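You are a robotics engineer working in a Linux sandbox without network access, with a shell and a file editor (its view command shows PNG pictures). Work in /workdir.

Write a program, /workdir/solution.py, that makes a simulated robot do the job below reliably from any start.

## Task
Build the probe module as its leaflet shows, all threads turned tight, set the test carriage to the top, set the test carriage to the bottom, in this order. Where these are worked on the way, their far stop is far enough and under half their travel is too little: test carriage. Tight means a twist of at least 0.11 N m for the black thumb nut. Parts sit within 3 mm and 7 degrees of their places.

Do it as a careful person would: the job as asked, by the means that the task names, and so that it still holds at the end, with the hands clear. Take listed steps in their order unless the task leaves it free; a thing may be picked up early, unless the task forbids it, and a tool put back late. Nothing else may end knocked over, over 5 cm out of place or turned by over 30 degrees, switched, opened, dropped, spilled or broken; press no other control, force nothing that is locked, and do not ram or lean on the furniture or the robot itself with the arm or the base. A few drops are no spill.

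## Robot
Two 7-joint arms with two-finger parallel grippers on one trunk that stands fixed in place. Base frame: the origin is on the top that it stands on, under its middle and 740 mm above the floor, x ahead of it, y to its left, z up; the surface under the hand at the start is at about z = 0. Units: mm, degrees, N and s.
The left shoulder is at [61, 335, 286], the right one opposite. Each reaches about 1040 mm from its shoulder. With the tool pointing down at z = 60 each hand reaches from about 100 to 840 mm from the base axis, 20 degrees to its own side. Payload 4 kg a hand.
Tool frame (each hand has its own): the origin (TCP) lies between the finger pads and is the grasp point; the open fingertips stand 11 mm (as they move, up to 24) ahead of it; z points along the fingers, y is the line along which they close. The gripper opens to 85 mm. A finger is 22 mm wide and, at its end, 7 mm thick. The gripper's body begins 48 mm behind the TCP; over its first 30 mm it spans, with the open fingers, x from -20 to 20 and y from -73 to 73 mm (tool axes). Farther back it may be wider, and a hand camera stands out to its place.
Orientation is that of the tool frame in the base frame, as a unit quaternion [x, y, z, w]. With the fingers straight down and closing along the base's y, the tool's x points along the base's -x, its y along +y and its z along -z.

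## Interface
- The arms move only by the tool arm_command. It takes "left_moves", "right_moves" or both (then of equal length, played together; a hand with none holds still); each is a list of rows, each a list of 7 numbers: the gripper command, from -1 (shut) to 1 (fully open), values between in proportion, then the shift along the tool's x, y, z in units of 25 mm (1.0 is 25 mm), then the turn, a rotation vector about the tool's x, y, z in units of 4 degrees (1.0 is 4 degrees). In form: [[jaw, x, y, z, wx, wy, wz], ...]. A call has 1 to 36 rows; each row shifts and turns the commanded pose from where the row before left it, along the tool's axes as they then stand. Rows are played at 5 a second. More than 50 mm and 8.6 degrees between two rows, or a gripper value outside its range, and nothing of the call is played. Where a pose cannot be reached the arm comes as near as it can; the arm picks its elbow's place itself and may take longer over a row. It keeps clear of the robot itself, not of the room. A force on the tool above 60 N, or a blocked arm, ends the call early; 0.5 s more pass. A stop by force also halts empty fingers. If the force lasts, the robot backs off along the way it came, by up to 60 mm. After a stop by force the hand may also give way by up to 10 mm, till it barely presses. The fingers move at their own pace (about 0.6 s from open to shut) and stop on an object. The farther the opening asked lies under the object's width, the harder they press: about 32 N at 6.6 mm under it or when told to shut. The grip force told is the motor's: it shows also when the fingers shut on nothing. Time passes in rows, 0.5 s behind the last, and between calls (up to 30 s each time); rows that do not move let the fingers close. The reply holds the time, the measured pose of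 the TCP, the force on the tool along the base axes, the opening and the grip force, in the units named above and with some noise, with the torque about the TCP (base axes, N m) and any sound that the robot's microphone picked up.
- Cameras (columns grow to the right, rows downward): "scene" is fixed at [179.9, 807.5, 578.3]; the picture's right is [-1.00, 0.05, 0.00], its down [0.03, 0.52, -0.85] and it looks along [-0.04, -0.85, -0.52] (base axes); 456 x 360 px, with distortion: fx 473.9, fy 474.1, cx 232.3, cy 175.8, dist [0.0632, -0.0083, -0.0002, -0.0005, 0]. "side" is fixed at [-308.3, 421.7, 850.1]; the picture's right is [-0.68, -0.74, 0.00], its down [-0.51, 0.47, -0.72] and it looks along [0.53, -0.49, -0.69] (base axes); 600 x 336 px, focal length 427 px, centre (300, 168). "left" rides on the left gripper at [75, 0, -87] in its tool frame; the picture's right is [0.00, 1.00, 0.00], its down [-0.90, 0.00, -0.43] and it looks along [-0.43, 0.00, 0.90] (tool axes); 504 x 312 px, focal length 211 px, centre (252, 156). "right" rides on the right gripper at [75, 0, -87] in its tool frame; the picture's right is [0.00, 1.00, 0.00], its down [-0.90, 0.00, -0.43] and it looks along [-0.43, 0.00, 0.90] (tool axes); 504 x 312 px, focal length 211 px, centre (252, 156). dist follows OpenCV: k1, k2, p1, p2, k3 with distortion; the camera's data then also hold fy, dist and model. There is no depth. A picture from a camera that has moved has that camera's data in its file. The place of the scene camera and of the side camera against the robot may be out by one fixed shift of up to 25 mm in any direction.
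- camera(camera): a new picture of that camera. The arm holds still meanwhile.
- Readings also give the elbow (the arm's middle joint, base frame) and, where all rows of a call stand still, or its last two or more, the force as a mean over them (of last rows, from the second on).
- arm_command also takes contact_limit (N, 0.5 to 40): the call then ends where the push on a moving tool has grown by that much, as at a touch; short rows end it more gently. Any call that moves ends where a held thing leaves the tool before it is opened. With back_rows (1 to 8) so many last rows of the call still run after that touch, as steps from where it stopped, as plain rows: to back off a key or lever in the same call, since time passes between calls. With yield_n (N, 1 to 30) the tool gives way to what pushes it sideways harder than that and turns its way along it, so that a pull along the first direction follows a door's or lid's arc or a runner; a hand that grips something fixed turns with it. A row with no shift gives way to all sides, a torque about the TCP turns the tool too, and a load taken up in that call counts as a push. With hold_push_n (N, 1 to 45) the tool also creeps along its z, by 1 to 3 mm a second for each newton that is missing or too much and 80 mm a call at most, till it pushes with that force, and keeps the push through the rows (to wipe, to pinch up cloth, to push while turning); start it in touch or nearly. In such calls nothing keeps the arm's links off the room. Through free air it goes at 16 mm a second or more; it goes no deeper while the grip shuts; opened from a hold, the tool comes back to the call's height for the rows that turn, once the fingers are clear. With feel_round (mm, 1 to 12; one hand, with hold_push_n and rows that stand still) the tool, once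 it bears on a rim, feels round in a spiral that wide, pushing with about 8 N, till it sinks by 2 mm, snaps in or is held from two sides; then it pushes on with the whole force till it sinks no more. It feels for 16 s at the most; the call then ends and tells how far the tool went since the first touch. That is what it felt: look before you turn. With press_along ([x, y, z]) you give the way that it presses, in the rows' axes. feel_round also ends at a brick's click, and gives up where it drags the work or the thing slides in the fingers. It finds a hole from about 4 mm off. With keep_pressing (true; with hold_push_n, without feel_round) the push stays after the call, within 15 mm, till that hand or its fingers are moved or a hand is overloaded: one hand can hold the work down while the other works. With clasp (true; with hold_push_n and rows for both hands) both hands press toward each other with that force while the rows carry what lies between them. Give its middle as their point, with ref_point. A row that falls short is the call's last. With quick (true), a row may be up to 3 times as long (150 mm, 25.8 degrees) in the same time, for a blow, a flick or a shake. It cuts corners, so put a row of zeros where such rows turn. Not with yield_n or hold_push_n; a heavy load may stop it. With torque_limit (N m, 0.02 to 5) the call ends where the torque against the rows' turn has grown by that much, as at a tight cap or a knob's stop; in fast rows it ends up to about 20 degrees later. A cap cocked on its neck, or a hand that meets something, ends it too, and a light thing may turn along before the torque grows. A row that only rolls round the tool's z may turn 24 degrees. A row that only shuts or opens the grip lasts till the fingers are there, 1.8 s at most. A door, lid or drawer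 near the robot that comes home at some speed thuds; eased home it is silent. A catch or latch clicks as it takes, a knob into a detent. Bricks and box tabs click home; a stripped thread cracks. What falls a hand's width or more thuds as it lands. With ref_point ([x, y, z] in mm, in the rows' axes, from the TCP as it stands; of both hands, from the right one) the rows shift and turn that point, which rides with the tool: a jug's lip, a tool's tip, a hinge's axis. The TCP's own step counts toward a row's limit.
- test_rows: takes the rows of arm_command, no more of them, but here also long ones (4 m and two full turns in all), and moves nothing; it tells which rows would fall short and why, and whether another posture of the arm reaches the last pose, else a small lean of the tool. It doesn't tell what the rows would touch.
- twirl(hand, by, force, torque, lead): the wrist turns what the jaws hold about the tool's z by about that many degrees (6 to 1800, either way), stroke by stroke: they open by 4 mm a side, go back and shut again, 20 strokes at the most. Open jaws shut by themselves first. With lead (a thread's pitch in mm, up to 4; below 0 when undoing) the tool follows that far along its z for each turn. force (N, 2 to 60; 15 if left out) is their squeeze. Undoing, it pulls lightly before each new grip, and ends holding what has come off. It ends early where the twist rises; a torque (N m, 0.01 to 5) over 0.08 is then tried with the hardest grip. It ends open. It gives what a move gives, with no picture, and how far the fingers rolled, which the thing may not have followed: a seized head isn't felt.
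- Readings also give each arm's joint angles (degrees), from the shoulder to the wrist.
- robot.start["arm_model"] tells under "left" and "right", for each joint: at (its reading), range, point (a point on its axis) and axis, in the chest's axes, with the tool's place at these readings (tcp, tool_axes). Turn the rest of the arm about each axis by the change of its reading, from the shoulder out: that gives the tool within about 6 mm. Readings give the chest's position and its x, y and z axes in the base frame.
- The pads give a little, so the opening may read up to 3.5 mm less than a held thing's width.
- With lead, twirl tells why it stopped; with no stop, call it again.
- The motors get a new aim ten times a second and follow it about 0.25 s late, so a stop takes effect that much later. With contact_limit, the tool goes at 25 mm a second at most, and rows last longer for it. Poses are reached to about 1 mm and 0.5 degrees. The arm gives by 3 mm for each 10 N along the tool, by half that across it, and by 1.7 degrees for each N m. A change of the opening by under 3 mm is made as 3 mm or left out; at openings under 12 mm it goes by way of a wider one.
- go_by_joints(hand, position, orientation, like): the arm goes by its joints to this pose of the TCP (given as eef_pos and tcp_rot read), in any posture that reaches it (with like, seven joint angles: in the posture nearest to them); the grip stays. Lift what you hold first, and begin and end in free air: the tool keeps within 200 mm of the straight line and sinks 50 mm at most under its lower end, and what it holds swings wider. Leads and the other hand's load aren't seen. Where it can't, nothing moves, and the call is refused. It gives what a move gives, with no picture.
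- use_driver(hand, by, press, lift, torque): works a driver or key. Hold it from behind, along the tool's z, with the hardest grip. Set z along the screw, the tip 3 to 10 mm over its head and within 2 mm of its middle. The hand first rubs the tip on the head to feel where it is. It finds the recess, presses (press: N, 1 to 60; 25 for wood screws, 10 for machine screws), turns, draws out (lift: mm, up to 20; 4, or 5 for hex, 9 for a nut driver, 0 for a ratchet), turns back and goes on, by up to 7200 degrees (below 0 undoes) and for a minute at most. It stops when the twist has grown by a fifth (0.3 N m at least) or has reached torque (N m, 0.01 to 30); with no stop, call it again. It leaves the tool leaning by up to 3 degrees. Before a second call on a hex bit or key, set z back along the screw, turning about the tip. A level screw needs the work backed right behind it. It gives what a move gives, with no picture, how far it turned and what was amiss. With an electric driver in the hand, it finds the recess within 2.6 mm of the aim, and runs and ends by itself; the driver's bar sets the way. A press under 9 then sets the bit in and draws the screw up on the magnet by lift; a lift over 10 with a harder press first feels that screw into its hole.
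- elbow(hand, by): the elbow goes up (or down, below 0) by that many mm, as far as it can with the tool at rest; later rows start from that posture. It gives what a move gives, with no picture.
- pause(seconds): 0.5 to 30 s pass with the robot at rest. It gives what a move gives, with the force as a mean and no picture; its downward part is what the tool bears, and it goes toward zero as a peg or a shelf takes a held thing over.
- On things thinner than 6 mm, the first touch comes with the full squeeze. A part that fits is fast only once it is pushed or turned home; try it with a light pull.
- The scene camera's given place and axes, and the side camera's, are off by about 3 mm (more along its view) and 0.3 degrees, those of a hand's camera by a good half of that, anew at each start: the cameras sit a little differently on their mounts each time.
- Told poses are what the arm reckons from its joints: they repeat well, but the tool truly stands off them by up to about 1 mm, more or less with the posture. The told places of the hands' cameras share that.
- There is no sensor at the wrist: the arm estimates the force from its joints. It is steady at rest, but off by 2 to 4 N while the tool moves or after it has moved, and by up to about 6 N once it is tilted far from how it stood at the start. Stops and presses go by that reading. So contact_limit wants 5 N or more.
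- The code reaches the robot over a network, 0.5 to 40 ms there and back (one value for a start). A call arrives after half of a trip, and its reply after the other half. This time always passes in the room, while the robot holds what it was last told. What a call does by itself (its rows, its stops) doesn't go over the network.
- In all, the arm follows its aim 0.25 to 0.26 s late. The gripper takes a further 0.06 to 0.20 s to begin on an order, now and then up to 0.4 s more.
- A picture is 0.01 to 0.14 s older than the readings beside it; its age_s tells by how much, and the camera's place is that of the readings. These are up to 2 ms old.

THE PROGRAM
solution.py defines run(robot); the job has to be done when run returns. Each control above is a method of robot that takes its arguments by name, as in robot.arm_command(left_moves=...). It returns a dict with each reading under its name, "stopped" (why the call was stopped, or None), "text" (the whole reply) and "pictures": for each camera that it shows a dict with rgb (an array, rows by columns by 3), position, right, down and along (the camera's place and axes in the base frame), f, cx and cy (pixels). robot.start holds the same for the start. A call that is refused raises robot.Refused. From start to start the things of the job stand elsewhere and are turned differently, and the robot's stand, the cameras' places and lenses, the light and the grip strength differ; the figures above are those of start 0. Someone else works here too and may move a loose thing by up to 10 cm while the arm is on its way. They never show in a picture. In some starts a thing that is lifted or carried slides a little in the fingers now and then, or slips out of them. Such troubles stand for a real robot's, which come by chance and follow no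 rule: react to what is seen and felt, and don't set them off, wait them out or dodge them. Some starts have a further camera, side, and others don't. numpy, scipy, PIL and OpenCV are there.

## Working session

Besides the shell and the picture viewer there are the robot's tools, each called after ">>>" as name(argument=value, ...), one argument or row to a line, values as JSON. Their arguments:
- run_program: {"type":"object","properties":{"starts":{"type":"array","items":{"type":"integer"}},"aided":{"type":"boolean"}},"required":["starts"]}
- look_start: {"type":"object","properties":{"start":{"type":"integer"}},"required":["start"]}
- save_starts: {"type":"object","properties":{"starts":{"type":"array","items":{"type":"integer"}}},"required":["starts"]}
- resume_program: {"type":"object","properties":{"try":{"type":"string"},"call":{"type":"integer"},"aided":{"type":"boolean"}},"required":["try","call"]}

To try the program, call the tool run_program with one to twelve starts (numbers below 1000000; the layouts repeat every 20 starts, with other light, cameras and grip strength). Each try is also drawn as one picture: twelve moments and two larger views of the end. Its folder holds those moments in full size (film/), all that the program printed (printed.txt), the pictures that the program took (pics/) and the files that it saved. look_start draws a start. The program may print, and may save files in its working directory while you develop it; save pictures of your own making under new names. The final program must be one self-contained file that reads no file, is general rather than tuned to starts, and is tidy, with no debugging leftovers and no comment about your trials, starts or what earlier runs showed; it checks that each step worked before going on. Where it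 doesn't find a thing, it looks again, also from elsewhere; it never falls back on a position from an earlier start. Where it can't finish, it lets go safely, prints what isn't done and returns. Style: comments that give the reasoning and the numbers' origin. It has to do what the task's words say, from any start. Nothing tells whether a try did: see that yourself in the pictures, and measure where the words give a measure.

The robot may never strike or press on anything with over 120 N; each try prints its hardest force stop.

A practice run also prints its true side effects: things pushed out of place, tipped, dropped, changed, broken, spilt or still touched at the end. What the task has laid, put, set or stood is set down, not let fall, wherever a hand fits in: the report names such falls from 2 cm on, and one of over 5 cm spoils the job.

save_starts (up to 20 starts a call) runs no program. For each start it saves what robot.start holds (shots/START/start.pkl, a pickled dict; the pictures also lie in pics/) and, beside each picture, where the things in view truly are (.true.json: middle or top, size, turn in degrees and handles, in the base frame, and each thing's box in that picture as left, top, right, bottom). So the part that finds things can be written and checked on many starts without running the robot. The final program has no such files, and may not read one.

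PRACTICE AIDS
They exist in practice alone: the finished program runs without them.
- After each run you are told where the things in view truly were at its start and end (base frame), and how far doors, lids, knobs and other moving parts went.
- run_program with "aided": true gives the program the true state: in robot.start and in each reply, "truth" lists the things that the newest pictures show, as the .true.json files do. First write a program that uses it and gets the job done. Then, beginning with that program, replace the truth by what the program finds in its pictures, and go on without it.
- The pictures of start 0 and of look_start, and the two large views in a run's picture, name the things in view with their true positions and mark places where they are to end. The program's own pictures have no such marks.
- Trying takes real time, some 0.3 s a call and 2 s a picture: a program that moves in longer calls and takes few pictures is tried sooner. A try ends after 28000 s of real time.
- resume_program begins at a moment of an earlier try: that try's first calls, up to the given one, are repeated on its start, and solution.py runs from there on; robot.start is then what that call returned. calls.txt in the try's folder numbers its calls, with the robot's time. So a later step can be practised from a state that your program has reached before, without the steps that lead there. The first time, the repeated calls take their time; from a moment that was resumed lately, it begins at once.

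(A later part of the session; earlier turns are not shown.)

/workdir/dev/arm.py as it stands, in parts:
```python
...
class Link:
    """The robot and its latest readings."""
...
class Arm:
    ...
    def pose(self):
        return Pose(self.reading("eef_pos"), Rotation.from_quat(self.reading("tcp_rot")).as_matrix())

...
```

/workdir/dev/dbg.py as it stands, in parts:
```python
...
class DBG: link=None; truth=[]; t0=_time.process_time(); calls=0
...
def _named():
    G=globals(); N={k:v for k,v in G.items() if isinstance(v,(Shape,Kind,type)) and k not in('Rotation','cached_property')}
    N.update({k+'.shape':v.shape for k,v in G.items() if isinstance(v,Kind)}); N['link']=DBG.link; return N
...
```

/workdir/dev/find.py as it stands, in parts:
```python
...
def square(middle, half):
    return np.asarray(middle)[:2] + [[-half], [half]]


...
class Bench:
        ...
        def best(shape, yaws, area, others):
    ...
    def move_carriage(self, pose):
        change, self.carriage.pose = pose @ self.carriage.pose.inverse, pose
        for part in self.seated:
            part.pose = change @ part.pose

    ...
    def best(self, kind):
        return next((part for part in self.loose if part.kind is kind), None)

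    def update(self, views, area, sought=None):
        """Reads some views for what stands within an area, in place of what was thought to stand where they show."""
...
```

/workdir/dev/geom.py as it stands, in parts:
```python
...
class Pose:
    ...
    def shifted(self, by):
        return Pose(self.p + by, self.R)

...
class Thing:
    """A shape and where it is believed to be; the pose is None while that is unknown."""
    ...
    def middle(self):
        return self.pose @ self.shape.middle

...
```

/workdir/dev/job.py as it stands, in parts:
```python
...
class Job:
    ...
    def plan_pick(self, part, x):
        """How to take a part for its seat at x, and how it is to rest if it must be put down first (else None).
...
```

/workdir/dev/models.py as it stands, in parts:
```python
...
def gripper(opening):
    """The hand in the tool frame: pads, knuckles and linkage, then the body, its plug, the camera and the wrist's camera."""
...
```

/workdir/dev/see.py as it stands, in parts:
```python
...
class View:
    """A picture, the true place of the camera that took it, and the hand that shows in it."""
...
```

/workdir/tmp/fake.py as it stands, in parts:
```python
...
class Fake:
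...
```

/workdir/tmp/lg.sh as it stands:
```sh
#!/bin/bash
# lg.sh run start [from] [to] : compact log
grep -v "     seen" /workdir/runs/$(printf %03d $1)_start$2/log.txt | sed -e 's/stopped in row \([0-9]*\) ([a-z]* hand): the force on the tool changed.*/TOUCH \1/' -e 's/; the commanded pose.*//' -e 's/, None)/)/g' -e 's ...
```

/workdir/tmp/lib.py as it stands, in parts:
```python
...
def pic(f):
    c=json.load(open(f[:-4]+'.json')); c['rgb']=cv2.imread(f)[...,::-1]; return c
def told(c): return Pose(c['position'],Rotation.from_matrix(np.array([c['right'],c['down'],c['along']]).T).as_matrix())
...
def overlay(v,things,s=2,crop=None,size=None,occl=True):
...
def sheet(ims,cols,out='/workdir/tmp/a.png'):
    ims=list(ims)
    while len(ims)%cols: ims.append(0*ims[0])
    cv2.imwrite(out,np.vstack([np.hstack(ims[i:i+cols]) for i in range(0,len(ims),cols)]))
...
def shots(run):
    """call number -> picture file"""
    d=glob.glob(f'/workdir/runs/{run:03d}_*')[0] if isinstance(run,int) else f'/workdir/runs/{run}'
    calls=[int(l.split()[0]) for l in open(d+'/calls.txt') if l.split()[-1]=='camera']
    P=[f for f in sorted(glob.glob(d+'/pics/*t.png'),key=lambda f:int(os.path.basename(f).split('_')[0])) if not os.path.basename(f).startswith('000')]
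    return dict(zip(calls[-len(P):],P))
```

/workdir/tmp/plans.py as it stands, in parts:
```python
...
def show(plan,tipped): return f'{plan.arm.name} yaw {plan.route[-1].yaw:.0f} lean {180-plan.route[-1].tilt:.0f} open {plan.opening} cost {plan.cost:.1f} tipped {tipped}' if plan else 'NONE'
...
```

```bash
cd /workdir && W=210 tmp/lg.sh 42 62 | grep -v "head pan" | sed -n '/^2[0-9][0-9]#/,/^56[0-9]#/p' | grep -v "in hand\| ease \|\] grip \|stand \| insert \| press " | tail -62; cat dev/see.py
```

```text
290#152] feel [2.1 -1.5 2. ] [1.6 1.6 0.9]
303#163] CHECK sensor board [0. 0. -0.5] 0.68 0.58 else [-0.7 0. 3. ] 0.35 [0.6 -1.7 0.1] right -120 [241.1 5.8 73.5] [([242, 5, 75], 0, -90.0)]
303#163] STEP 7
303#163] PLAN motor [214.9 -33.9 21. ] 0 -18 0.7 none [([215, -34, 21], 0, -107.0)]
303#163] INSPECT [215. -34. 21.] right 150 20 6.1
309#167] PLAN motor [215.3 -33. 21. ] 0 71 0.65 none [([215, -34, 21], 0, -107.0)]
309#167] CARRIAGE (65,) right 90 20 [84. -63.3 65.5] 24 3.8 [26. 13. 0. 127. -32. 36. -91.]
322#176] shut 16.0 [-0.8 0.1 -0.3] [-1. -0.7 1.4]
327#178] moved 63.1 False [-2.8 1.2 -2.3] 16.0
327#179] truth [([315, 3, 128], None, None, 64.6)]
333#186] truth [([315, 3, 128], None, None, 64.6)]
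333#186] INSPECT [215. -33. 21.] right 120 20 6.5
336#189] PLAN motor [215.6 -33.2 21. ] 0 73 0.6 none [([215, -34, 21], 0, -107.0)]
336#189] INSPECT [216. -33. 21.] right 150 20 7.1
342#193] PLAN motor [215. -32.7 21. ] 0 72 0.61 none [([215, -34, 21], 0, -107.0)]
342#193] INSPECT [215. -33. 21.] right 150 40 7.4
347#196] PLAN motor [214.8 -32.9 21. ] 0 70 0.62 none [([215, -34, 21], 0, -107.0)]
347#196] INSPECT [215. -33. 21.] right 120 40 8.1
352#199] PLAN motor [215.9 -33.3 21. ] 0 72 0.57 none [([215, -34, 21], 0, -107.0)]
352#199] CARRIAGE (0,) right 90 20 [83.9 -63.3 65.5] 24 4.3 [26. 6. 0. 119. -24. 48. -100.]
367#208] shut 16.0 [-1.1 0.2 -0.1] [-1.7 -1.6 2.2]
373#210] moved 0.0 False [-2.3 2.2 6.1] 16.0
373#211] truth [([315, 3, 63], None, None, -0.0)]
380#219] truth [([315, 3, 63], None, None, 0.0)]
380#219] INSPECT [216. -33. 21.] right 90 20 9.9
383#222] PLAN motor [215.2 -34.2 21. ] 0 77 0.54 none [([215, -34, 21], 0, -107.0)]
383#222] INSPECT [215. -34. 21.] right 90 20 10.2
388#225] PLAN motor [215.3 -33. 21. ] 0 80 0.52 none [([215, -34, 21], 0, -107.0)]
388#225] INSPECT [215. -33. 21.] left 60 20 10.9
414#232] PLAN motor [215.4 -33.8 21. ] 0 72 0.55 left yaw 72 lean 30 open 34 cost 26.8 tipped 0 [82. 49. 0. 72. 13. 87. 23.] [([215, -34, 21], 0, -107.0)]
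423#237] PLAN motor [215.4 -32.3 21. ] 0 73 0.51 none [([215, -34, 21], 0, -107.0)]
423#237] TROUBLE the motor could not be taken
423#237] back off [[193., -104., 136.]]
425#238] PLAN motor [215.4 -32.3 21. ] 0 73 0.51 none [([215, -34, 21], 0, -107.0)]
425#238] INSPECT [215. -32. 21.] left 30 20 6.6
431#242] PLAN motor [215. -34. 21.] 0 73 0.5 left yaw 73 lean 30 open 41 cost 23.6 tipped 0 [81. 49. 0. 72. 13. 87. 22.] [([215, -34, 21], 0, -107.0)]
438#246] PLAN motor [214.9 -33.4 21. ] 0 74 0.46 none [([215, -34, 21], 0, -107.0)]
438#246] CARRIAGE (65,) left 90 20 [83.9 -63.3 65.5] 24 3.0 [63. 46. 0. 66. 9. 86. 25.]
450#255] shut 16.0 [0. -0.1 -0.2] [1.2 0.2 0.6]
455#257] moved 64.3 False [-0.1 0. -0.9] 16.0
455#258] truth [([315, 3, 129], None, None, 65.4)]
460#265] truth [([315, 3, 129], None, None, 65.5)]
460#265] INSPECT [215. -33. 21.] left 90 0 6.8
465#269] PLAN motor [214.9 -33.8 21. ] 0 74 0.53 left yaw 74 lean 25 open 41 cost 8.4 tipped 0 [79. 43. 0. 79. 11. 81. 23.] [([215, -34, 21], 0, -107.0)]
472#274] PLAN motor [214.9 -32.8 21. ] 0 75 0.54 left yaw 75 lean 25 open 41 cost 7.8 tipped 0 [79. 43. 0. 79. 11. 81. 23.] [([215, -34, 21], 0, -107.0)]
475#276] near 0.58 [0.07 0.04 0.17] [0.62] [214.9 -33.1 21. ] 0.0 74.3 [([215, -34, 21], 0, -107.0)]
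480#279] shut 28.1 26.7 [-0.1 -0.3 0.2] [1. -0.4 0.7]
483#283] ASIDE [292. 126. 39.] -180 25 [29. 30. 0. 109. -13. 63. -21.]
495#289] ASIDE [292. 126. 39.] -180 25 [29. 30. 0. 109. -13. 63. -21.]
498#291] > arm_command TOUCH 8
500#291] down [-0.1 -0.3 1. ] [0.8 1.7 3.6]
505#295] CARRIAGE (0,) left 90 20 [83.9 -63.3 65.5] 24 3.8 [63. 43. 0. 59. 9. 95. 27.]
519#306] shut 16.0 [-0.3 0.1 0.5] [-1.6 -0.3 2.9]
526#308] moved 0.0 False [-2.2 1.6 8.4] 16.0
526#309] truth [([315, 3, 63], None, None, -0.0)]
533#317] truth [([315, 3, 63], None, None, 0.0)]
533#317] PLAN motor [286.1 125.6 21. ] 0 180 0.42 left yaw 90 lean 0 open 41 cost 3.7 tipped None [42. 12. 0. 125. -0. 43. 48.] [([287, 125, 21], 0, 0.0)]
541#323] PLAN motor [286.1 125.6 21. ] 0 180 0.42 left yaw 90 lean 0 open 41 cost 2.0 tipped None [42. 12. 0. 125. -0. 43. 48.] [([287, 125, 21], 0, 0.0)]
543#325] ends 232 96 []
543#325] near 0.66 [] [0.6] [287.2 125.8 21. ] 0.0 179.9 [([287, 125, 21], 0, 0.0)]
548#328] shut 28.1 26.5 [-0.4 0. 0.3] [-0.3 -0.9 1.7]
552#332] PLACE motor yaw 0 cost 1.8 [62. 25. 0. 99. -0. 56. 118.]

# ----------------------------------------------------------------------------- seeing

def finger_edges():
    """The sharp edges of the wide-open fingers and of the palm, in the tool frame."""
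    lines = [((11, 44, 7.6), (11, 49, 7.6)), ((-9, 42.85, 11.15), (7, 42.85, 11.2)), ((-11, 42.85, -24), (-11, 42.85, 8)),
             ((11, 44.2, -24), (11, 44.15, 7)), ((11, 49.4, -24), (11, 49.4, 0)), ((11, 45, -26.45), (11, 49, -26.45)),
             ((12, 8.5, -49.6), (12, 14.5, -49.6)), ((12, 1.5, -51.25), (12, 6.5, -49.9))]
    return joined([stroke(np.multiply(a, [1, side, 1]), np.multiply(b, [1, side, 1]), 1.2) for a, b in lines for side in (1, -1)])


def in_sight(eye, points, things):
    """Which points can be seen from an eye past these things."""
    seen = np.ones(len(points), bool)
    if things and len(points):
        middles = np.array([thing.middle for thing in things]) - eye
        along = np.maximum(middles @ unit(points - eye).T, 0)
        passing = (middles ** 2).sum(1)[:, None] - along ** 2
        for thing, near in zip(things, passing < np.square([[thing.shape.radius + 2] for thing in things])):
            near &= seen
            if near.any():
                back = thing.pose.inverse
                seen[near] = thing.shape.hit(back @ eye, back @ points[near], 0.7).min(1) > 1
    return seen


Edges = namedtuple("Edges", "points pixels normals")


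class View:
    """A picture, the true place of the camera that took it, and the hand that shows in it."""

    def __init__(self, picture, camera, own=()):
        self.picture, self.camera, self.own = picture, camera, list(own)
        self.rgb, self.f = np.asarray(picture["rgb"], np.float32), picture["f"]
        self.centre = np.array([picture["cx"], picture["cy"]]) - 0.5    # the told centre counts from the pixels' corner
        self.size = np.array(self.rgb.shape[1::-1])
        self.filled = {}

    def suited_to(self, thing):
        """The view in which a thing shows as one body: the bright gaps between a spring's coils are filled."""
        radius = min(round(thing.shape.mesh / 2 * self.f / np.linalg.norm(thing.middle - self.camera.p)), 6)
        if radius and radius not in self.filled:
            rgb = cv2.morphologyEx(self.rgb, cv2.MORPH_OPEN, cv2.getStructuringElement(cv2.MORPH_ELLIPSE, (2 * radius + 1,) * 2))
            self.filled[radius] = View({**self.picture, "rgb": rgb}, self.camera, self.own)
        return self.filled.get(radius, self)

    def project(self, points):
        local = (points - self.camera.p) @ self.camera.R
        return local[..., :2] / np.maximum(local[..., 2:], 1) * self.f + self.centre

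    def inside(self, pixels):
        return ((pixels > 3) & (pixels < self.size - 4)).all(-1)

    def shows(self, points, others=()):
        """Which points lie in the picture with neither the hand nor one of the other things before them."""
        seen = self.inside(self.project(points))
        seen[seen] = in_sight(self.camera.p, points[seen], [*self.own, *others])
        return seen

    def edges(self, points, ways):
        """Edge points in the picture; those of edges that point at the camera are left out."""
        pixels = self.project(points)
        along = self.project(points + 0.1 * ways) - pixels
        keep = np.linalg.norm(along, axis=1) * np.linalg.norm(points - self.camera.p, axis=1) > 0.03 * self.f
        return Edges(points[keep], pixels[keep], unit(along[keep])[:, ::-1] * [1, -1])

    def outline(self, thing, others=()):
        eye = thing.pose.inverse @ self.camera.p
        points, ways = thing.shape.outline(eye)
        seen = thing.shape.hit(eye, points).min(1) > 1
        points, ways = thing.pose @ points[seen], ways[seen] @ thing.pose.R.T
        seen = self.shows(points, others)
        return self.edges(points[seen], ways[seen])

    @cached_property
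    def gradient(self):
        smooth = cv2.GaussianBlur(self.rgb, (0, 0), 0.6)
        return cv2.Scharr(smooth, -1, 1, 0) / 32, cv2.Scharr(smooth, -1, 0, 1) / 32

    @cached_property
    def faint(self):
        """The gradient below which an edge is not told from grain and soft shadows: three times the usual one."""
        gx, gy = self.gradient
        return float(np.sqrt(9 * np.median((gx * gx + gy * gy).sum(2)) + 4))

    @cached_property
    def grain(self):
        """The edge direction at each pixel as (cos, sin) of twice its angle, fading where the edge is faint."""
        gx, gy = self.gradient
        xx, yy, xy = (gx * gx).sum(2), (gy * gy).sum(2), (gx * gy).sum(2)
        return np.dstack([xx - yy, 2 * xy]) / (xx + yy + self.faint ** 2)[..., None]

    @cached_property
    def rays(self):
        """The sight line of each pixel, in the base frame."""
        pixels = (np.dstack(np.meshgrid(*map(np.arange, self.size))) - self.centre) / self.f
        return (pixels @ self.camera.R[:, :2].T + self.camera.z).astype(np.float32)

    @cached_property
    def level_grain(self):
        """The same for the heading that each pixel's edge has in the room if it is a level one."""
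        across = np.arctan2(self.grain[..., 1], self.grain[..., 0]) / 2
        along = np.dstack([-np.sin(across), np.cos(across)]) @ self.camera.R[:, :2].T
        level = along * self.rays[..., 2:] - self.rays * along[..., 2:]
        twice = 2 * np.arctan2(level[..., 1], level[..., 0])
        return (np.dstack([np.cos(twice), np.sin(twice)]) * np.linalg.norm(self.grain, axis=2, keepdims=True)).astype(np.float32)

    def agreement(self, edges, shifts, grain=None):
        """For each shift of a thing, how well (-1 to 1) each of its edge points lies on an edge of its own direction."""
        nx, ny = edges.normals.T
        found = sample(self.grain if grain is None else grain, self.project(edges.points + shifts[:, None]))
        return found[..., 0] * (nx * nx - ny * ny) + found[..., 1] * 2 * nx * ny

    def offsets(self, edges, reach):
        """How far along its normal each point has to go to the picture's nearest edge, and how sure that edge is."""
        steps = np.arange(-reach - 0.5, reach + 0.6, 0.25)
        where = edges.pixels[:, None] + steps[:, None] * edges.normals[:, None]
        gx, gy = (sample(g, where, cv2.INTER_CUBIC) for g in self.gradient)
        nx, ny = edges.normals.T[..., None, None]
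        across, along = np.linalg.norm(gx * nx + gy * ny, axis=2), np.linalg.norm(gx * ny - gy * nx, axis=2)
        middle = across[:, 2:-2]
        peak = (middle >= across[:, 1:-3]) & (middle > across[:, 3:-1]) & (middle > 2 * along[:, 2:-2])
        merit = peak * np.sqrt(middle) * np.exp(-(steps[2:-2] / reach) ** 2)
        best = merit.argmax(1) + 2
        before, top, after = (across[np.arange(len(best)), best + k] for k in (-2, 0, 2))
        between = np.clip((before - after) / 2 / np.minimum(before - 2 * top + after, -1e-6), -1, 1)
        return steps[best] + between / 2, (merit.max(1) > 0) * top ** 2 / (top ** 2 + 4 * self.faint ** 2)


def sample(image, pixels, how=cv2.INTER_LINEAR):
    return cv2.remap(image, pixels.astype(np.float32), None, how)


def fit(pose, edges_at, views, spread, axes=np.eye(3), reaches=(3, 2, 1.5, 1.5)):
    """Moves a pose till the edges that `edges_at(pose, view)` gives lie on the pictures' edges.

    `spread` is how far off the pose may be: mm along the `axes`, then degrees about them.
    """
    prior = np.diag(1 / np.square(spread, dtype=float))
    step = np.zeros(6)
    fitted = pose
    for reach in reaches:
        normal, pull = prior.copy(), -prior @ step
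        for view in views:
            edges = edges_at(fitted, view)
            if len(edges.points) < 4:
                continue
            offset, sure = view.offsets(edges, reach)
            # An edge is good to 0.3 px, and some four neighbouring points share their error.
            weight = sure / (1 + (offset / (0.3 * reach)) ** 2) ** 2 / (4 * 0.3 ** 2)
            local = view.camera.inverse @ edges.points
            slope = np.column_stack([edges.normals, -(edges.normals * local[:, :2]).sum(1) / local[:, 2]])
            slope = slope * view.f / local[:, 2:] @ view.camera.R.T
            jacobian = np.hstack([slope @ axes, np.radians(np.cross(edges.points - fitted.p, slope) @ axes)])
            normal += jacobian.T @ (jacobian * weight[:, None])
            pull += jacobian.T @ (weight * offset)
        step += np.linalg.solve(normal, pull)
        fitted = Pose(pose.p + axes @ step[:3], turn(axes @ step[3:], 1) @ pose.R)
    return fitted


def camera_mount(pictures, nominal):
    """Where a hand's camera truly sits on the tool, from where the open fingers show in its pictures."""
    points, ways = finger_edges()
    points, ways = nominal.inverse @ points, ways @ nominal.R
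    views = [View(picture, Pose()) for picture in pictures]
    # The mount is off by about 1 mm across the view, 2 mm along it and 0.1 degrees.
    shifts = lattice(np.arange(-4, 4.1, 0.5), np.arange(-4, 4.1, 0.5), np.arange(-7, 7.1))
    score = sum(view.agreement(view.edges(points, ways), shifts).mean(1) for view in views)
    seen = fit(Pose(shifts[score.argmax()]), lambda pose, view: view.edges(pose @ points, ways), views,
               [1, 1, 2, 0.1, 0.1, 0.1])
    return nominal @ seen.inverse


def match(thing, views, others=(), shifts=np.zeros((1, 3))):
    """For each shift of a thing, the share of its outline that the pictures bear out; a mere glimpse counts for less."""
    total, count = np.zeros(len(shifts)), 0
    for view in views:
        edges = view.outline(thing, others)
        n = len(edges.points)
        if n:
            every = n // 60 + 1 if len(shifts) > 1 else 1
            total += n * view.agreement(Edges(*(column[::every] for column in edges)), shifts).mean(1)
            count += n
    return total / max(count, 50)


def evenness(thing, views, others):
    """1 if a thing's outline is borne out in every direction, down to 0 if not: two parallel lines do not make a tube."""
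    directions = turn(UP, np.arange(0, 180.0, 45))[:, :2, 0]
    worst = usual = 0.0
    for view in views:
        edges = view.outline(thing, others)
        if len(edges.points):
            borne = view.agreement(edges, np.zeros((1, 3)))[0]
            weights = (directions @ edges.normals.T) ** 4
            worst += len(borne) * ((weights @ borne + 3 * borne.mean()) / (weights.sum(1) + 3)).min()
            usual += borne.sum()
    # A real thing's worst direction is borne out about three quarters as well as its usual one.
    return np.sqrt(np.clip(worst / max(0.75 * usual, 1), 0, 1))


def refine(thing, views, others, spread, axes=np.eye(3), search=4.0, swing=0.0):
    """The thing's pose by these pictures, looked for within `search` mm and `swing` degrees of its present one."""
    step = max(0.8, search / 6)
    shifts = lattice(*[np.arange(-search, search + 0.1, step) if s > 1 else [0] for s in spread[:3]]) @ axes.T
    turns = int(np.radians(swing) * thing.shape.radius / step / 1.5)
    tries = []
    for yaw in np.arange(-turns, turns + 1) * swing / max(turns, 1):
        turned = turn(axes[:, 2], yaw) @ thing.pose.R
        pose = Pose(thing.middle - turned @ thing.shape.middle, turned)
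        scores = match(Thing(thing.shape, pose), views, others, shifts) - 1e-4 * (np.linalg.norm(shifts, axis=1) + abs(yaw))
        tries.append((scores.max(), pose.shifted(shifts[scores.argmax()])))
    start = max(tries, key=lambda t: t[0])[1]
    return fit(start, lambda pose, view: view.outline(Thing(thing.shape, pose), others), views, spread, axes)
```

```bash
cd /workdir && cat tmp/fake.py | head -50; cat tmp/plans.py; ls runs/042_start62 | head -40
```

```text
# kinematic stand-in for the robot: checks planning code without the simulator
import pickle,numpy as np,sys,time,copy
from scipy.spatial.transform import Rotation
sys.path.insert(0,'/workdir'); import solution as S
VERB=len(sys.argv)>1
class Fake:
    class Refused(Exception): pass
    def __init__(s,n):
        s.start=pickle.load(open(f'/workdir/shots/{n}/start.pkl','rb')); s.r=dict(s.start); s.width=None
        s.ch={a:S.Chain(s.start['arm_model'][a],np.array(s.start['chest position'])) for a in('left','right')}
    def pose(s,a): return S.Pose(s.r[a+'_eef_pos'],Rotation.from_quat(s.r[a+'_tcp_rot']).as_matrix())
    def put(s,a,P,q):
        s.r=dict(s.r); s.r[a+'_eef_pos']=P.p; s.r[a+'_tcp_rot']=Rotation.from_matrix(P.R).as_quat(); s.r[a+'_joint angles']=q
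        rg=s.ch[a].range
        if ((q<rg[:,0])|(q>rg[:,1])).any(): print('  !!! joint limit',a,q.round())
    def arm_command(s,left_moves=None,right_moves=None,**k):
        for a,rows in(('left',left_moves),('right',right_moves)):
            if rows is None: continue
            assert 1<=len(rows)<=36
            P=s.pose(a); q=np.array(s.r[a+'_joint angles'],float)
            for r in rows:
                r=np.array(r); assert np.linalg.norm(r[1:4])<=2 and -1<=r[0]<=1 and (np.linalg.norm(r[4:])<=2.15 or (abs(r[6])<=6 and not r[1:6].round(6).any())),r
                P=P@S.Pose(r[1:4]*25,S.turn(r[4:],4.)); q=s.ch[a].settle(q,P.p,P.R)[0][0]
            s.put(a,P,q); s.r[a+'_gripper_width']=max((r[0]+1)*42.5,(s.width or (lambda a:15))(a) if r[0]==-1 else 0); s.r['time']+=len(rows)*.2+.5
        return s.r
    def go_by_joints(s,hand,position,orientation,like):
        if VERB: print("   joints",hand,np.round(s.r[hand+"_joint angles"]),"->",np.round(like),np.round(position))
        dq=np.abs(np.array(like)-s.r[hand+'_joint angles']).max()
        s.put(hand,S.Pose(position,Rotation.from_quat(orientation).as_matrix()),np.array(like)); s.r['time']+=dq/20+1; return s.r
    def pause(s,seconds): return s.r
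    def camera(s,camera):
        p0=s.start['pictures'][camera]; T0=S.Pose(s.start[camera+'_eef_pos'],Rotation.from_quat(s.start[camera+'_tcp_rot']).as_matrix()); C=s.pose(camera)@T0.inverse@S.Arm.told(p0)
        return {'pictures':{camera:dict(p0,position=C.p,right=C.R[:,0],down=C.R[:,1],along=C.R[:,2],rgb=np.full_like(p0['rgb'],128))}}
if __name__=='__main__':
    S.refine=lambda t,*a,**k:(t.pose,1.)
    t=time.time(); S.run(Fake(int(__import__("os").environ.get("N",0)))); print(time.time()-t)
# plans for every part of every layout, with the module built as far as it is at that step
import sys,time
args=sys.argv[1:]; sys.argv=sys.argv[:1]
from fake import *
from t15 import truth
np.set_printoptions(precision=1,suppress=True,linewidth=170)
S.note=lambda *a:None
NAMES={'brass guide bush':S.BUSH,'red probe plunger':S.PLUNGER,'blue coil spring':S.SPRING,'green sensor board':S.BOARD,'small square motor':S.MOTOR,'spacer tube':S.TUBE,'white module cover':S.COVER,'yellow encoder wheel':S.WHEEL,'black thumb nut':S.NUT}
def setup(n):
    F=Fake(n); job=S.Job(F); b=job.bench; T=truth(n); get=lambda k:[t for t in T if t['name']==k]
    c=get('test carriage')[0]['centre']; b.stand=S.Pose([round((c[0]-69.7)/5)*5,c[1]+2,0]); l=get('probe module leaflet')[0]
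    b.carriage=S.Thing(S.CARRIAGE,b.stand)
    b.fixed+=[S.Thing(S.COLUMN,b.stand),S.Thing(S.WALLS,b.stand),S.Thing(S.LEAFLET,S.Pose([*l['centre'][:2],0],S.turn(S.UP,l['yaw']+90.))@S.Pose([-96.5,0,0]))]
    for k,K in NAMES.items():
        for t in get(k):
            p=S.Part(K,S.Pose([*t['centre'][:2],max(0,t['foot_top_z'][0]) if t.get('tilt',0)<5 and 'foot_top_z' in t else 0],S.turn(S.UP,t['yaw']+(90. if K in(S.COVER,S.BOARD) else 0.))),.8); p.t=t
            if t.get('tilt',0)>20: p.pose=S.Pose([*t['centre'][:2],0],S.turn(S.UP,0.))@S.resting(K,K.rests[0]); print('lying',n,t)
            b.sightings.append(p)
    B=[p for p in b.sightings if p.kind is S.BOARD][0]
    h=[t for t in T if 'holder' in t['name'] or 'rack' in t['name'] or 'tray' in t['name']]
    H=B.pose
    if h and ((H@np.array([-44.,0,0]))[:2]-h[0]['centre'][:2])@((H@np.array([-44.,0,0]))[:2]-h[0]['centre'][:2])>900: H=B.pose=H.turned(180.)
    b.sightings.append(S.Part(S.HOLDER,H,.8))
    for a in job.arms:
        p,R=a.chain.forward(S.PARKED)[:2]; F.put(a.name,S.Pose(p[0],R[0]),S.PARKED.copy()); a.aim=S.Pose(p[0],R[0])
    job.link.readings=F.r
    return F,job,b
def show(plan,tipped): return f'{plan.arm.name} yaw {plan.route[-1].yaw:.0f} lean {180-plan.route[-1].tilt:.0f} open {plan.opening} cost {plan.cost:.1f} tipped {tipped}' if plan else 'NONE'
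if __name__=='__main__':
  for n in map(int,args):
    F,job,b=setup(n)
    for kind,x in S.STEPS:
        part=b.best(kind)
        if not part: print(n,kind.name,'missing'); continue
        t=time.process_time(); plan,tipped=job.plan_pick(part,x); t=time.process_time()-t
        msg=show(plan,tipped)
        if not plan or tipped is not None or plan.cost>14 or t>6:
            if not plan:
                b.move_carriage(b.carriage.pose.shifted(65*S.UP)); t2=time.process_time(); msg+=' | raised: '+show(*job.plan_pick(part,x))+' %.0fs'%(time.process_time()-t2); b.move_carriage(b.stand)
            print(n,kind.name,(b.stand.inverse@part.middle).round(),msg,'%.0fs'%t,flush=True)
        b.sightings.remove(part); part.pose=b.stand@S.Pose([x,0,kind.seat if kind is not S.NUT else S.NUT_TIGHT]); b.seated.append(part)
calls.txt
check.pkl
film
film.png
hand.pkl
log.txt
pics
printed.txt
solution.py
state_131.pkl
state_163.pkl
state_351.pkl
state_36.pkl
state_393.pkl
state_429.pkl
state_459.pkl
state_490.pkl
state_564.pkl
state_635.pkl
state_69.pkl
state_97.pkl
```

```bash
cd /workdir/tmp && export OMP_NUM_THREADS=1 OPENBLAS_NUM_THREADS=1 && cat > t100.py <<'EOF'
import sys,pickle
sys.argv=sys.argv[:1]
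from plans import *
def load(path,n):
    F=Fake(n); S.DBG.link=S.Link(F); N=S._named()
    class U(pickle.Unpickler):
        def persistent_load(s,k): return N[k]
    d,left,calls=U(open(path,'rb')).load()
    job=S.Job.__new__(S.Job); job.__dict__=d; return job
if __name__=='__main__':
    job=load('/workdir/runs/042_start62/state_163.pkl',2); b=job.bench
    print([(p.kind.name,p.middle.round(),round(p.score,2)) for p in b.loose])
    part=b.best(S.MOTOR); base=b.carriage.pose
    for h in (0,60,63,65,70):
        b.move_carriage(base.shifted(h*S.UP))
        for d in ([0,0,0],[.7,.7,0],[0,-.7,0]):
            p0=part.pose; part.pose=p0.shifted(d)
            print(h,d,show(*job.plan_pick(part,21.)),flush=True); part.pose=p0
EOF
python t100.py
```

```text
[('thumb nut', array([ 325., -111.,    7.]), np.float64(0.86)), ('thumb nut', array([ 203., -119.,    7.]), np.float64(0.85)), ('encoder wheel', array([131.,  -3.,   6.]), np.float64(0.83)), ('spacer tube', array([ 285., -107.,   29.]), np.float64(0.74)), ('motor', array([215., -34.,  21.]), np.float64(0.7)), ('cover', array([ 224., -237.,   30.]), np.float64(0.69)), ('spacer tube', array([  42., -215.,   29.]), np.float64(0.58)), ('holder', array([186., 215.,  12.]), np.float64(0.5)), ('other thing', array([198.,  29.,  14.]), 0.42), ('other thing', array([305., 300.,  14.]), 0.42), ('other thing', array([240., 305.,  14.]), 0.42), ('other thing', array([305., 365.,  14.]), 0.17), ('other thing', array([290., 445.,  14.]), 0.17), ('other thing', array([248., 442.,  14.]), 0.17), ('other thing', array([205., 435.,  14.]), 0.17), ('other thing', array([302., 418.,  14.]), 0.17), ('other thing', array([240., 370.,  14.]), 0.17), ('other thing', array([170., 300.,  14.]), 0.17), ('other thing', array([285., 472.,  14.]),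 0.17), ('other thing', array([245., 418.,  14.]), 0.17), ('other thing', array([192., 480.,  14.]), 0.17), ('other thing', array([494., 238.,  14.]), 0.17), ('other thing', array([305., -69.,  14.]), 0.17)]
0 [0, 0, 0] NONE
0 [0.7, 0.7, 0] NONE
0 [0, -0.7, 0] NONE
60 [0, 0, 0] left yaw 72 lean 25 open 41 cost 16.7 tipped 0
60 [0.7, 0.7, 0] left yaw 72 lean 25 open 41 cost 16.7 tipped 0
60 [0, -0.7, 0] left yaw 72 lean 25 open 41 cost 16.7 tipped 0
63 [0, 0, 0] left yaw 72 lean 25 open 41 cost 16.7 tipped 0
63 [0.7, 0.7, 0] left yaw 72 lean 25 open 41 cost 16.7 tipped 0
63 [0, -0.7, 0] left yaw 72 lean 25 open 41 cost 16.7 tipped 0
65 [0, 0, 0] left yaw 72 lean 25 open 41 cost 16.7 tipped 0
65 [0.7, 0.7, 0] left yaw 72 lean 25 open 41 cost 16.7 tipped 0
65 [0, -0.7, 0] left yaw 72 lean 25 open 41 cost 16.7 tipped 0
70 [0, 0, 0] left yaw 72 lean 25 open 41 cost 16.7 tipped 0
70 [0.7, 0.7, 0] left yaw 72 lean 25 open 41 cost 16.7 tipped 0
70 [0, -0.7, 0] left yaw 72 lean 25 open 41 cost 16.7 tipped 0
```

```bash
cd /workdir && awk -F'[][]' '{split($2,a," "); if (a[1]>=303 && a[1]<=470) print}' runs/042_start62/log.txt | grep "seen\|PLAN" | cut -c1-120 | head -60; ls runs/042_start62/pics | sed -n 1,200p | tr '\n' ' ' | cut -c1-1500; cat tmp/lib.py
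```

```text
[ 303.1   45 #163] PLAN motor [214.9 -33.9  21. ] 0 -18 0.7 none [([215.0, -34.0, 21.0], 0, -107.0, None)]
[ 309.2   46 #167]      seen motor [215.2 -33.1  21. ] 0 -18 0.64 0.7 True
[ 309.2   46 #167]      seen motor [215.3 -33.   21. ] 0 71 0.65 0.0 True
[ 309.2   47 #167]      seen encoder wheel [133.3  -2.8   5.8] 0 0 0.78 0.83 True
[ 309.2   47 #167]      seen encoder wheel [133.3  -2.8   5.7] 0 0 0.78 0.0 False
[ 309.2   47 #167]      seen thumb nut [ 204.1 -118.6    7. ] 0 0 0.88 0.85 True
[ 309.2   47 #167]      seen thumb nut [ 204.1 -118.5    7. ] 0 0 0.88 0.0 True
[ 309.2   47 #167]      seen thumb nut [226.5 -48.3   7. ] 0 0 0.26 0.0 True
[ 309.2   48 #167] PLAN motor [215.3 -33.   21. ] 0 71 0.65 none [([215.0, -34.0, 21.0], 0, -107.0, None)]
[ 336.8   49 #189]      seen motor [215.6 -33.2  21. ] 0 73 0.58 0.65 True
[ 336.8   49 #189]      seen motor [215.6 -33.1  21. ] 0 73 0.59 0.0 True
[ 336.8   50 #189]      seen encoder wheel [132.6  -3.4   5.7] 0 0 0.79 0.78 False
[ 336.8   50 #189]      seen encoder wheel [132.7  -3.4   5.7] 0 0 0.79 0.0 False
[ 336.8   50 #189]      seen thumb nut [ 204.2 -119.1    7. ] 0 0 0.67 0.88 True
[ 336.8   50 #189]      seen thumb nut [ 204.2 -119.     7. ] 0 0 0.67 0.0 True
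[ 336.8   50 #189]      seen thumb nut [227.2 -43.7   7. ] 0 0 0.26 0.0 True
[ 336.8   50 #189]      seen spacer tube [ 286. -107.   29.] 0 0 0.65 0.0 True
[ 336.8   50 #189]      seen spacer tube [ 221.6 -125.4   29. ] 0 0 0.41 0.0 True
[ 336.8   51 #189] PLAN motor [215.6 -33.2  21. ] 0 73 0.6 none [([215.0, -34.0, 21.0], 0, -107.0, None)]
[ 342.7   51 #193]      seen holder [144.4 192.8  12. ] 0 -108 0.29 0.0 False
[ 342.7   51 #193]      seen motor [214.9 -33.   21. ] 0 73 0.61 0.6 True
[ 342.7   51 #193]      seen motor [215.  -32.7  21. ] 0 72 0.61 0.0 True
[ 342.7   52 #193]      seen encoder wheel [132.5  -2.7   5.7] 0 0 0.78 0.79 False
[ 342.7   52 #193]      seen encoder wheel [132.5  -2.7   5.7] 0 0 0.78 0.0 False
[ 342.7   52 #193]      seen thumb nut [ 204.2 -118.4    7. ] 0 0 0.86 0.81 True
[ 342.7   52 #193]      seen thumb nut [ 204.1 -118.4    7. ] 0 0 0.86 0.0 True
[ 342.7   52 #193]      seen spacer tube [ 286.1 -106.1   29. ] 0 0 0.7 0.74 True
[ 342.7   52 #193]      seen spacer tube [ 286.4 -106.3   29. ] 0 0 0.7 0.0 True
[ 342.7   52 #193]      seen spacer tube [ 232.1 -116.5   29. ] 0 0 0.32 0.0 True
[ 342.7   53 #193] PLAN motor [215.  -32.7  21. ] 0 72 0.61 none [([215.0, -34.0, 21.0], 0, -107.0, None)]
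[ 347.6   53 #196]      seen motor [214.9 -32.8  21. ] 0 70 0.62 0.61 True
[ 347.6   53 #196]      seen motor [214.8 -32.9  21. ] 0 70 0.62 0.0 True
[ 347.6   54 #196]      seen encoder wheel [132.4  -2.6   5.7] 0 0 0.73 0.78 False
[ 347.6   54 #196]      seen encoder wheel [132.4  -2.6   5.7] 0 0 0.73 0.0 False
[ 347.6   54 #196]      seen thumb nut [ 204.8 -118.4    7. ] 0 0 0.82 0.86 True
[ 347.6   54 #196]      seen thumb nut [ 204.8 -118.4    7. ] 0 0 0.82 0.0 True
[ 347.6   54 #196]      seen spacer tube [ 286.3 -106.5   29. ] 0 0 0.77 0.7 True
[ 347.6   54 #196]      seen spacer tube [ 287.1 -106.7   29. ] 0 0 0.76 0.0 True
[ 347.6   55 #196] PLAN motor [214.8 -32.9  21. ] 0 70 0.62 none [([215.0, -34.0, 21.0], 0, -107.0, None)]
[ 352.3   55 #199]      seen motor [215.9 -33.3  21. ] 0 72 0.51 0.62 True
[ 352.3   56 #199]      seen motor [215.9 -33.3  21. ] 0 71 0.51 0.0 True
[ 352.3   56 #199]      seen encoder wheel [133.5  -3.7   5.7] 0 0 0.69 0.73 False
[ 352.3   56 #199]      seen encoder wheel [133.3  -3.8   5.7] 0 0 0.69 0.0 False
[ 352.3   56 #199]      seen thumb nut [ 204.9 -119.5    7. ] 0 0 0.77 0.82 True
[ 352.3   56 #199]      seen thumb nut [ 204.9 -119.5    7. ] 0 0 0.77 0.0 True
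[ 352.3   56 #199]      seen thumb nut [ 326.7 -111.5    7. ] 0 0 0.62 0.0 True
[ 352.3   56 #199]      seen spacer tube [ 287.  -107.9   29. ] 0 0 0.74 0.77 True
[ 352.3   56 #199]      seen spacer tube [ 287.  -107.9   29. ] 0 0 0.74 0.0 True
[ 352.3   56 #199]      seen spacer tube [ 237.9 -148.4   29. ] 0 0 0.33 0.0 True
[ 352.3   57 #199] PLAN motor [215.9 -33.3  21. ] 0 72 0.57 none [([215.0, -34.0, 21.0], 0, -107.0, None)]
[ 383.4   58 #222]      seen motor [215.2 -34.2  21. ] 0 76 0.54 0.57 True
[ 383.4   58 #222]      seen motor [215.2 -34.2  21. ] 0 77 0.54 0.0 True
[ 383.4   59 #222]      seen encoder wheel [132.8  -4.4   5.7] 0 0 0.8 0.69 True
[ 383.4   59 #222]      seen encoder wheel [132.8  -4.4   5.7] 0 0 0.8 0.0 True
[ 383.4   59 #222]      seen thumb nut [ 326.4 -111.7    7. ] 0 0 0.77 0.86 True
[ 383.4   59 #222]      seen thumb nut [ 326.5 -111.7    7. ] 0 0 0.77 0.0 True
[ 383.4   59 #222]      seen spacer tube [ 286.1 -108.2   29. ] 0 0 0.67 0.74 True
[ 383.4   59 #222]      seen spacer tube [ 286.1 -108.2   29. ] 0 0 0.67 0.0 True
[ 383.4   60 #222] PLAN motor [215.2 -34.2  21. ] 0 77 0.54 none [([215.0, -34.0, 21.0], 0, -107.0, None)]
[ 388.8   61 #225]      seen motor [215.3 -33.   21. ] 0 80 0.52 0.54 True
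000_left.json 000_left.png 000_right.json 000_right.png 000_scene.json 000_scene.png 000_side.json 000_side.png 001_left.json 001_left.png 002_right.json 002_right.png 010_left.json 010_left.png 013_left.json 013_left.png 017_left.json 017_left.png 020_left.json 020_left.png 024_left.json 024_left.png 029_right.json 029_right.png 032_right.json 032_right.png 036_right.json 036_right.png 039_right.json 039_right.png 043_right.json 043_right.png 049_right.json 049_right.png 052_right.json 052_right.png 056_right.json 056_right.png 060_right.json 060_right.png 063_right.json 063_right.png 065_right.json 065_right.png 082_right.json 082_right.png 086_right.json 086_right.png 088_right.json 088_right.png 093_right.json 093_right.png 096_right.json 096_right.png 100_right.json 100_right.png 102_right.json 102_right.png 113_right.json 113_right.png 117_right.json 117_right.png 120_right.json 120_right.png 123_right.json 123_right.png 126_right.json 126_right.png 130_right.json 130_right.png 133_right.json 133_right.png 138_right.json 138_right.png 140_right.json 140_right.png 151_right.json 151_right.png 154_right.json 154_right.png 156_right.json 156_right.png 161_right.json 161_right.png 164_right.json 164_right.png 167_right.json 167_right.png 169_right.json 169_right.png 186_right.json 186_right.png 190_right.json 190_right.png 195_right.json 195_right.png 197_right.json 197_right.png 203_right.json 203_right.png 208_right.json 208_right.png 211_right.json 211_right.png 214_righ
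import sys,json,glob,pickle,time,os
for _m in ('head','geom','chain','models','see','find'):
    if os.path.exists(f'/workdir/dev/{_m}.py'): exec(compile(open(f'/workdir/dev/{_m}.py').read(),_m+'.py','exec'))
def note(*a): pass
np.set_printoptions(precision=2,suppress=True,linewidth=170)
_a=np.radians(25.5)
NOM=Pose([75,0,-87.3],np.array([[0,1,0],[-np.cos(_a),0,-np.sin(_a)],[-np.sin(_a),0,np.cos(_a)]]).T)
def pic(f):
    c=json.load(open(f[:-4]+'.json')); c['rgb']=cv2.imread(f)[...,::-1]; return c
def told(c): return Pose(c['position'],Rotation.from_matrix(np.array([c['right'],c['down'],c['along']]).T).as_matrix())
_mounts={}
def view(f,opening=85):
    d=os.path.dirname(f); arm='left' if 'left' in f else 'right'
    if (d,arm) not in _mounts: _mounts[d,arm]=camera_mount([pic(f'{d}/000_{arm}.png' if os.path.exists(f'{d}/000_{arm}.png') else '/workdir/shots/%s/pics/000_%s.png'%(d.split('start')[-1].split('/')[0],arm))],NOM)
    c=pic(f); tool=told(c)@NOM.inverse; v=View(c,tool@_mounts[d,arm],[Thing(gripper(opening),tool)]); v.name=f; return v
def overlay(v,things,s=2,crop=None,size=None,occl=True):
    E=[v.outline(t,[o for o in things if o is not t] if occl else []) for t in things]
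    if crop is None: M=np.array([[s,0,s/2-.5],[0,s,s/2-.5]],float); sz=(504*s,312*s)
    else:
        c=v.project(crop.middle); h=np.abs(v.project(crop.pose@crop.shape.skin)-c).max()+8; s=size/2/h; M=np.array([[s,0,size/2-s*c[0]],[0,s,size/2-s*c[1]]]); sz=(size,size)
    im=cv2.warpAffine((255*(v.rgb[...,::-1]/255.)**.75).astype(np.uint8),M,sz,flags=cv2.INTER_CUBIC)
    for e in E:
        if not len(e.points): continue
        a=v.agreement(e,np.zeros((1,3)))[0]
        for p,w in zip(e.pixels,a): cv2.circle(im,tuple((M[:,:2]@p+M[:,2]).round().astype(int).tolist()),1,(0,220,0) if w>.4 else (0,0,255),-1)
    return im
def sheet(ims,cols,out='/workdir/tmp/a.png'):
    ims=list(ims)
    while len(ims)%cols: ims.append(0*ims[0])
    cv2.imwrite(out,np.vstack([np.hstack(ims[i:i+cols]) for i in range(0,len(ims),cols)]))
from t15 import truth
NAMES={'brass guide bush':BUSH,'red probe plunger':PLUNGER,'blue coil spring':SPRING,'green sensor board':BOARD,'small square motor':MOTOR,'spacer tube':TUBE,'white module cover':COVER,'yellow encoder wheel':WHEEL,'black thumb nut':NUT}
def world(n):
    T=truth(n); get=lambda k:[t for t in T if t['name']==k]
    c=get('test carriage')[0]['centre']; S=Pose([round((c[0]-69.7)/5)*5,c[1]+2,0]); l=get('probe module leaflet')[0]
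    W=dict(S=S,leaflet=Pose([*l['centre'][:2],0],turn(UP,l['yaw']+90.))@Pose([-96.5,0,0]),parts=[])
    for k,K in NAMES.items():
        for t in get(k):
            p=Part(K,Pose([*t['centre'][:2],max(0,t['foot_top_z'][0]) if t.get('tilt',0)<5 and 'foot_top_z' in t else 0],turn(UP,t['yaw']+(90. if K in(COVER,BOARD) else 0.)))); p.t=t; W['parts'].append(p)
    W['holder']=[p for p in W['parts'] if p.kind is BOARD][0].pose
    W['fixed']=[Thing(CARRIAGE,S),Thing(COLUMN,S),Thing(MAST,Pose()),Thing(LEAFLET,W['leaflet']),Thing(HOLDER.shape,W['holder'])]+[Thing(ARM_FOOT,Pose([61,y,286])) for y in(335,-335)]
    return W
def survey(n):
    d=glob.glob(f'/workdir/runs/01[89]_start{n}/pics')[0]
    return [view(f) for f in sorted(glob.glob(d+'/*t.png'))]
def shots(run):
    """call number -> picture file"""
    d=glob.glob(f'/workdir/runs/{run:03d}_*')[0] if isinstance(run,int) else f'/workdir/runs/{run}'
    calls=[int(l.split()[0]) for l in open(d+'/calls.txt') if l.split()[-1]=='camera']
    P=[f for f in sorted(glob.glob(d+'/pics/*t.png'),key=lambda f:int(os.path.basename(f).split('_')[0])) if not os.path.basename(f).startswith('000')]
    return dict(zip(calls[-len(P):],P))
```

```bash
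cd /workdir/tmp && export OMP_NUM_THREADS=1 OPENBLAS_NUM_THREADS=1 && cat > t101.py <<'EOF'
from t100 import *
import lib
P=lib.shots('042_start62')
job=load('/workdir/runs/042_start62/state_163.pkl',2); b=job.bench
def V(c):
    f=P[c]; a=job.arms['right' in f]; p=lib.pic(f); tool=a.told(p)@a.nominal.inverse
    return S.View(p,tool@a.mount,[S.Thing(S.gripper(60),tool)])
ims=[]
for c,h in((167,0),(189,63.1),(193,63.1),(196,63.1)):
    b.move_carriage(b.carriage.pose.shifted((h-b.raised)*S.UP)); part=b.best(S.MOTOR); v=V(c)
    b.update([v],S.square(part.middle,170),S.MOTOR); part=b.best(S.MOTOR)
    print(c,[(p.kind.name[:5],p.middle.round().tolist(),round(float(p.score),2)) for p in b.loose if np.linalg.norm(p.middle-part.middle)<170],show(*job.plan_pick(part,21.)))
    ims.append(lib.overlay(v,b.loose,s=1.5 if 0 else 2)[::1,::1])
lib.sheet([S.cv2.resize(i,None,fx=.75,fy=.75,interpolation=S.cv2.INTER_AREA) for i in ims],2)
EOF
python t101.py
```

```text
167 [('thumb', [204.0, -119.0, 7.0], 0.88), ('thumb', [325.0, -111.0, 7.0], 0.86), ('encod', [133.0, -3.0, 6.0], 0.8), ('space', [285.0, -107.0, 29.0], 0.74), ('motor', [215.0, -33.0, 21.0], 0.64), ('other', [198.0, 29.0, 14.0], 0.42), ('other', [240.0, -44.0, 14.0], 0.42), ('other', [305.0, -69.0, 14.0], 0.17)] NONE
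189 [('thumb', [325.0, -111.0, 7.0], 0.86), ('thumb', [204.0, -119.0, 7.0], 0.81), ('encod', [133.0, -3.0, 6.0], 0.79), ('space', [285.0, -107.0, 29.0], 0.74), ('motor', [215.0, -33.0, 21.0], 0.59), ('other', [240.0, -44.0, 14.0], 0.42), ('other', [225.0, -53.0, 14.0], 0.42)] NONE
193 [('thumb', [325.0, -111.0, 7.0], 0.86), ('thumb', [204.0, -118.0, 7.0], 0.86), ('encod', [132.0, -3.0, 6.0], 0.78), ('space', [286.0, -106.0, 29.0], 0.7), ('motor', [215.0, -33.0, 21.0], 0.62), ('other', [240.0, -44.0, 14.0], 0.42), ('other', [225.0, -53.0, 14.0], 0.42)] NONE
196 [('thumb', [325.0, -111.0, 7.0], 0.86), ('thumb', [205.0, -118.0, 7.0], 0.82), ('space', [286.0, -106.0, 29.0], 0.77), ('encod', [132.0, -3.0, 6.0], 0.73), ('motor', [215.0, -33.0, 21.0], 0.62), ('other', [240.0, -44.0, 14.0], 0.42), ('other', [225.0, -53.0, 14.0], 0.42)] NONE
```

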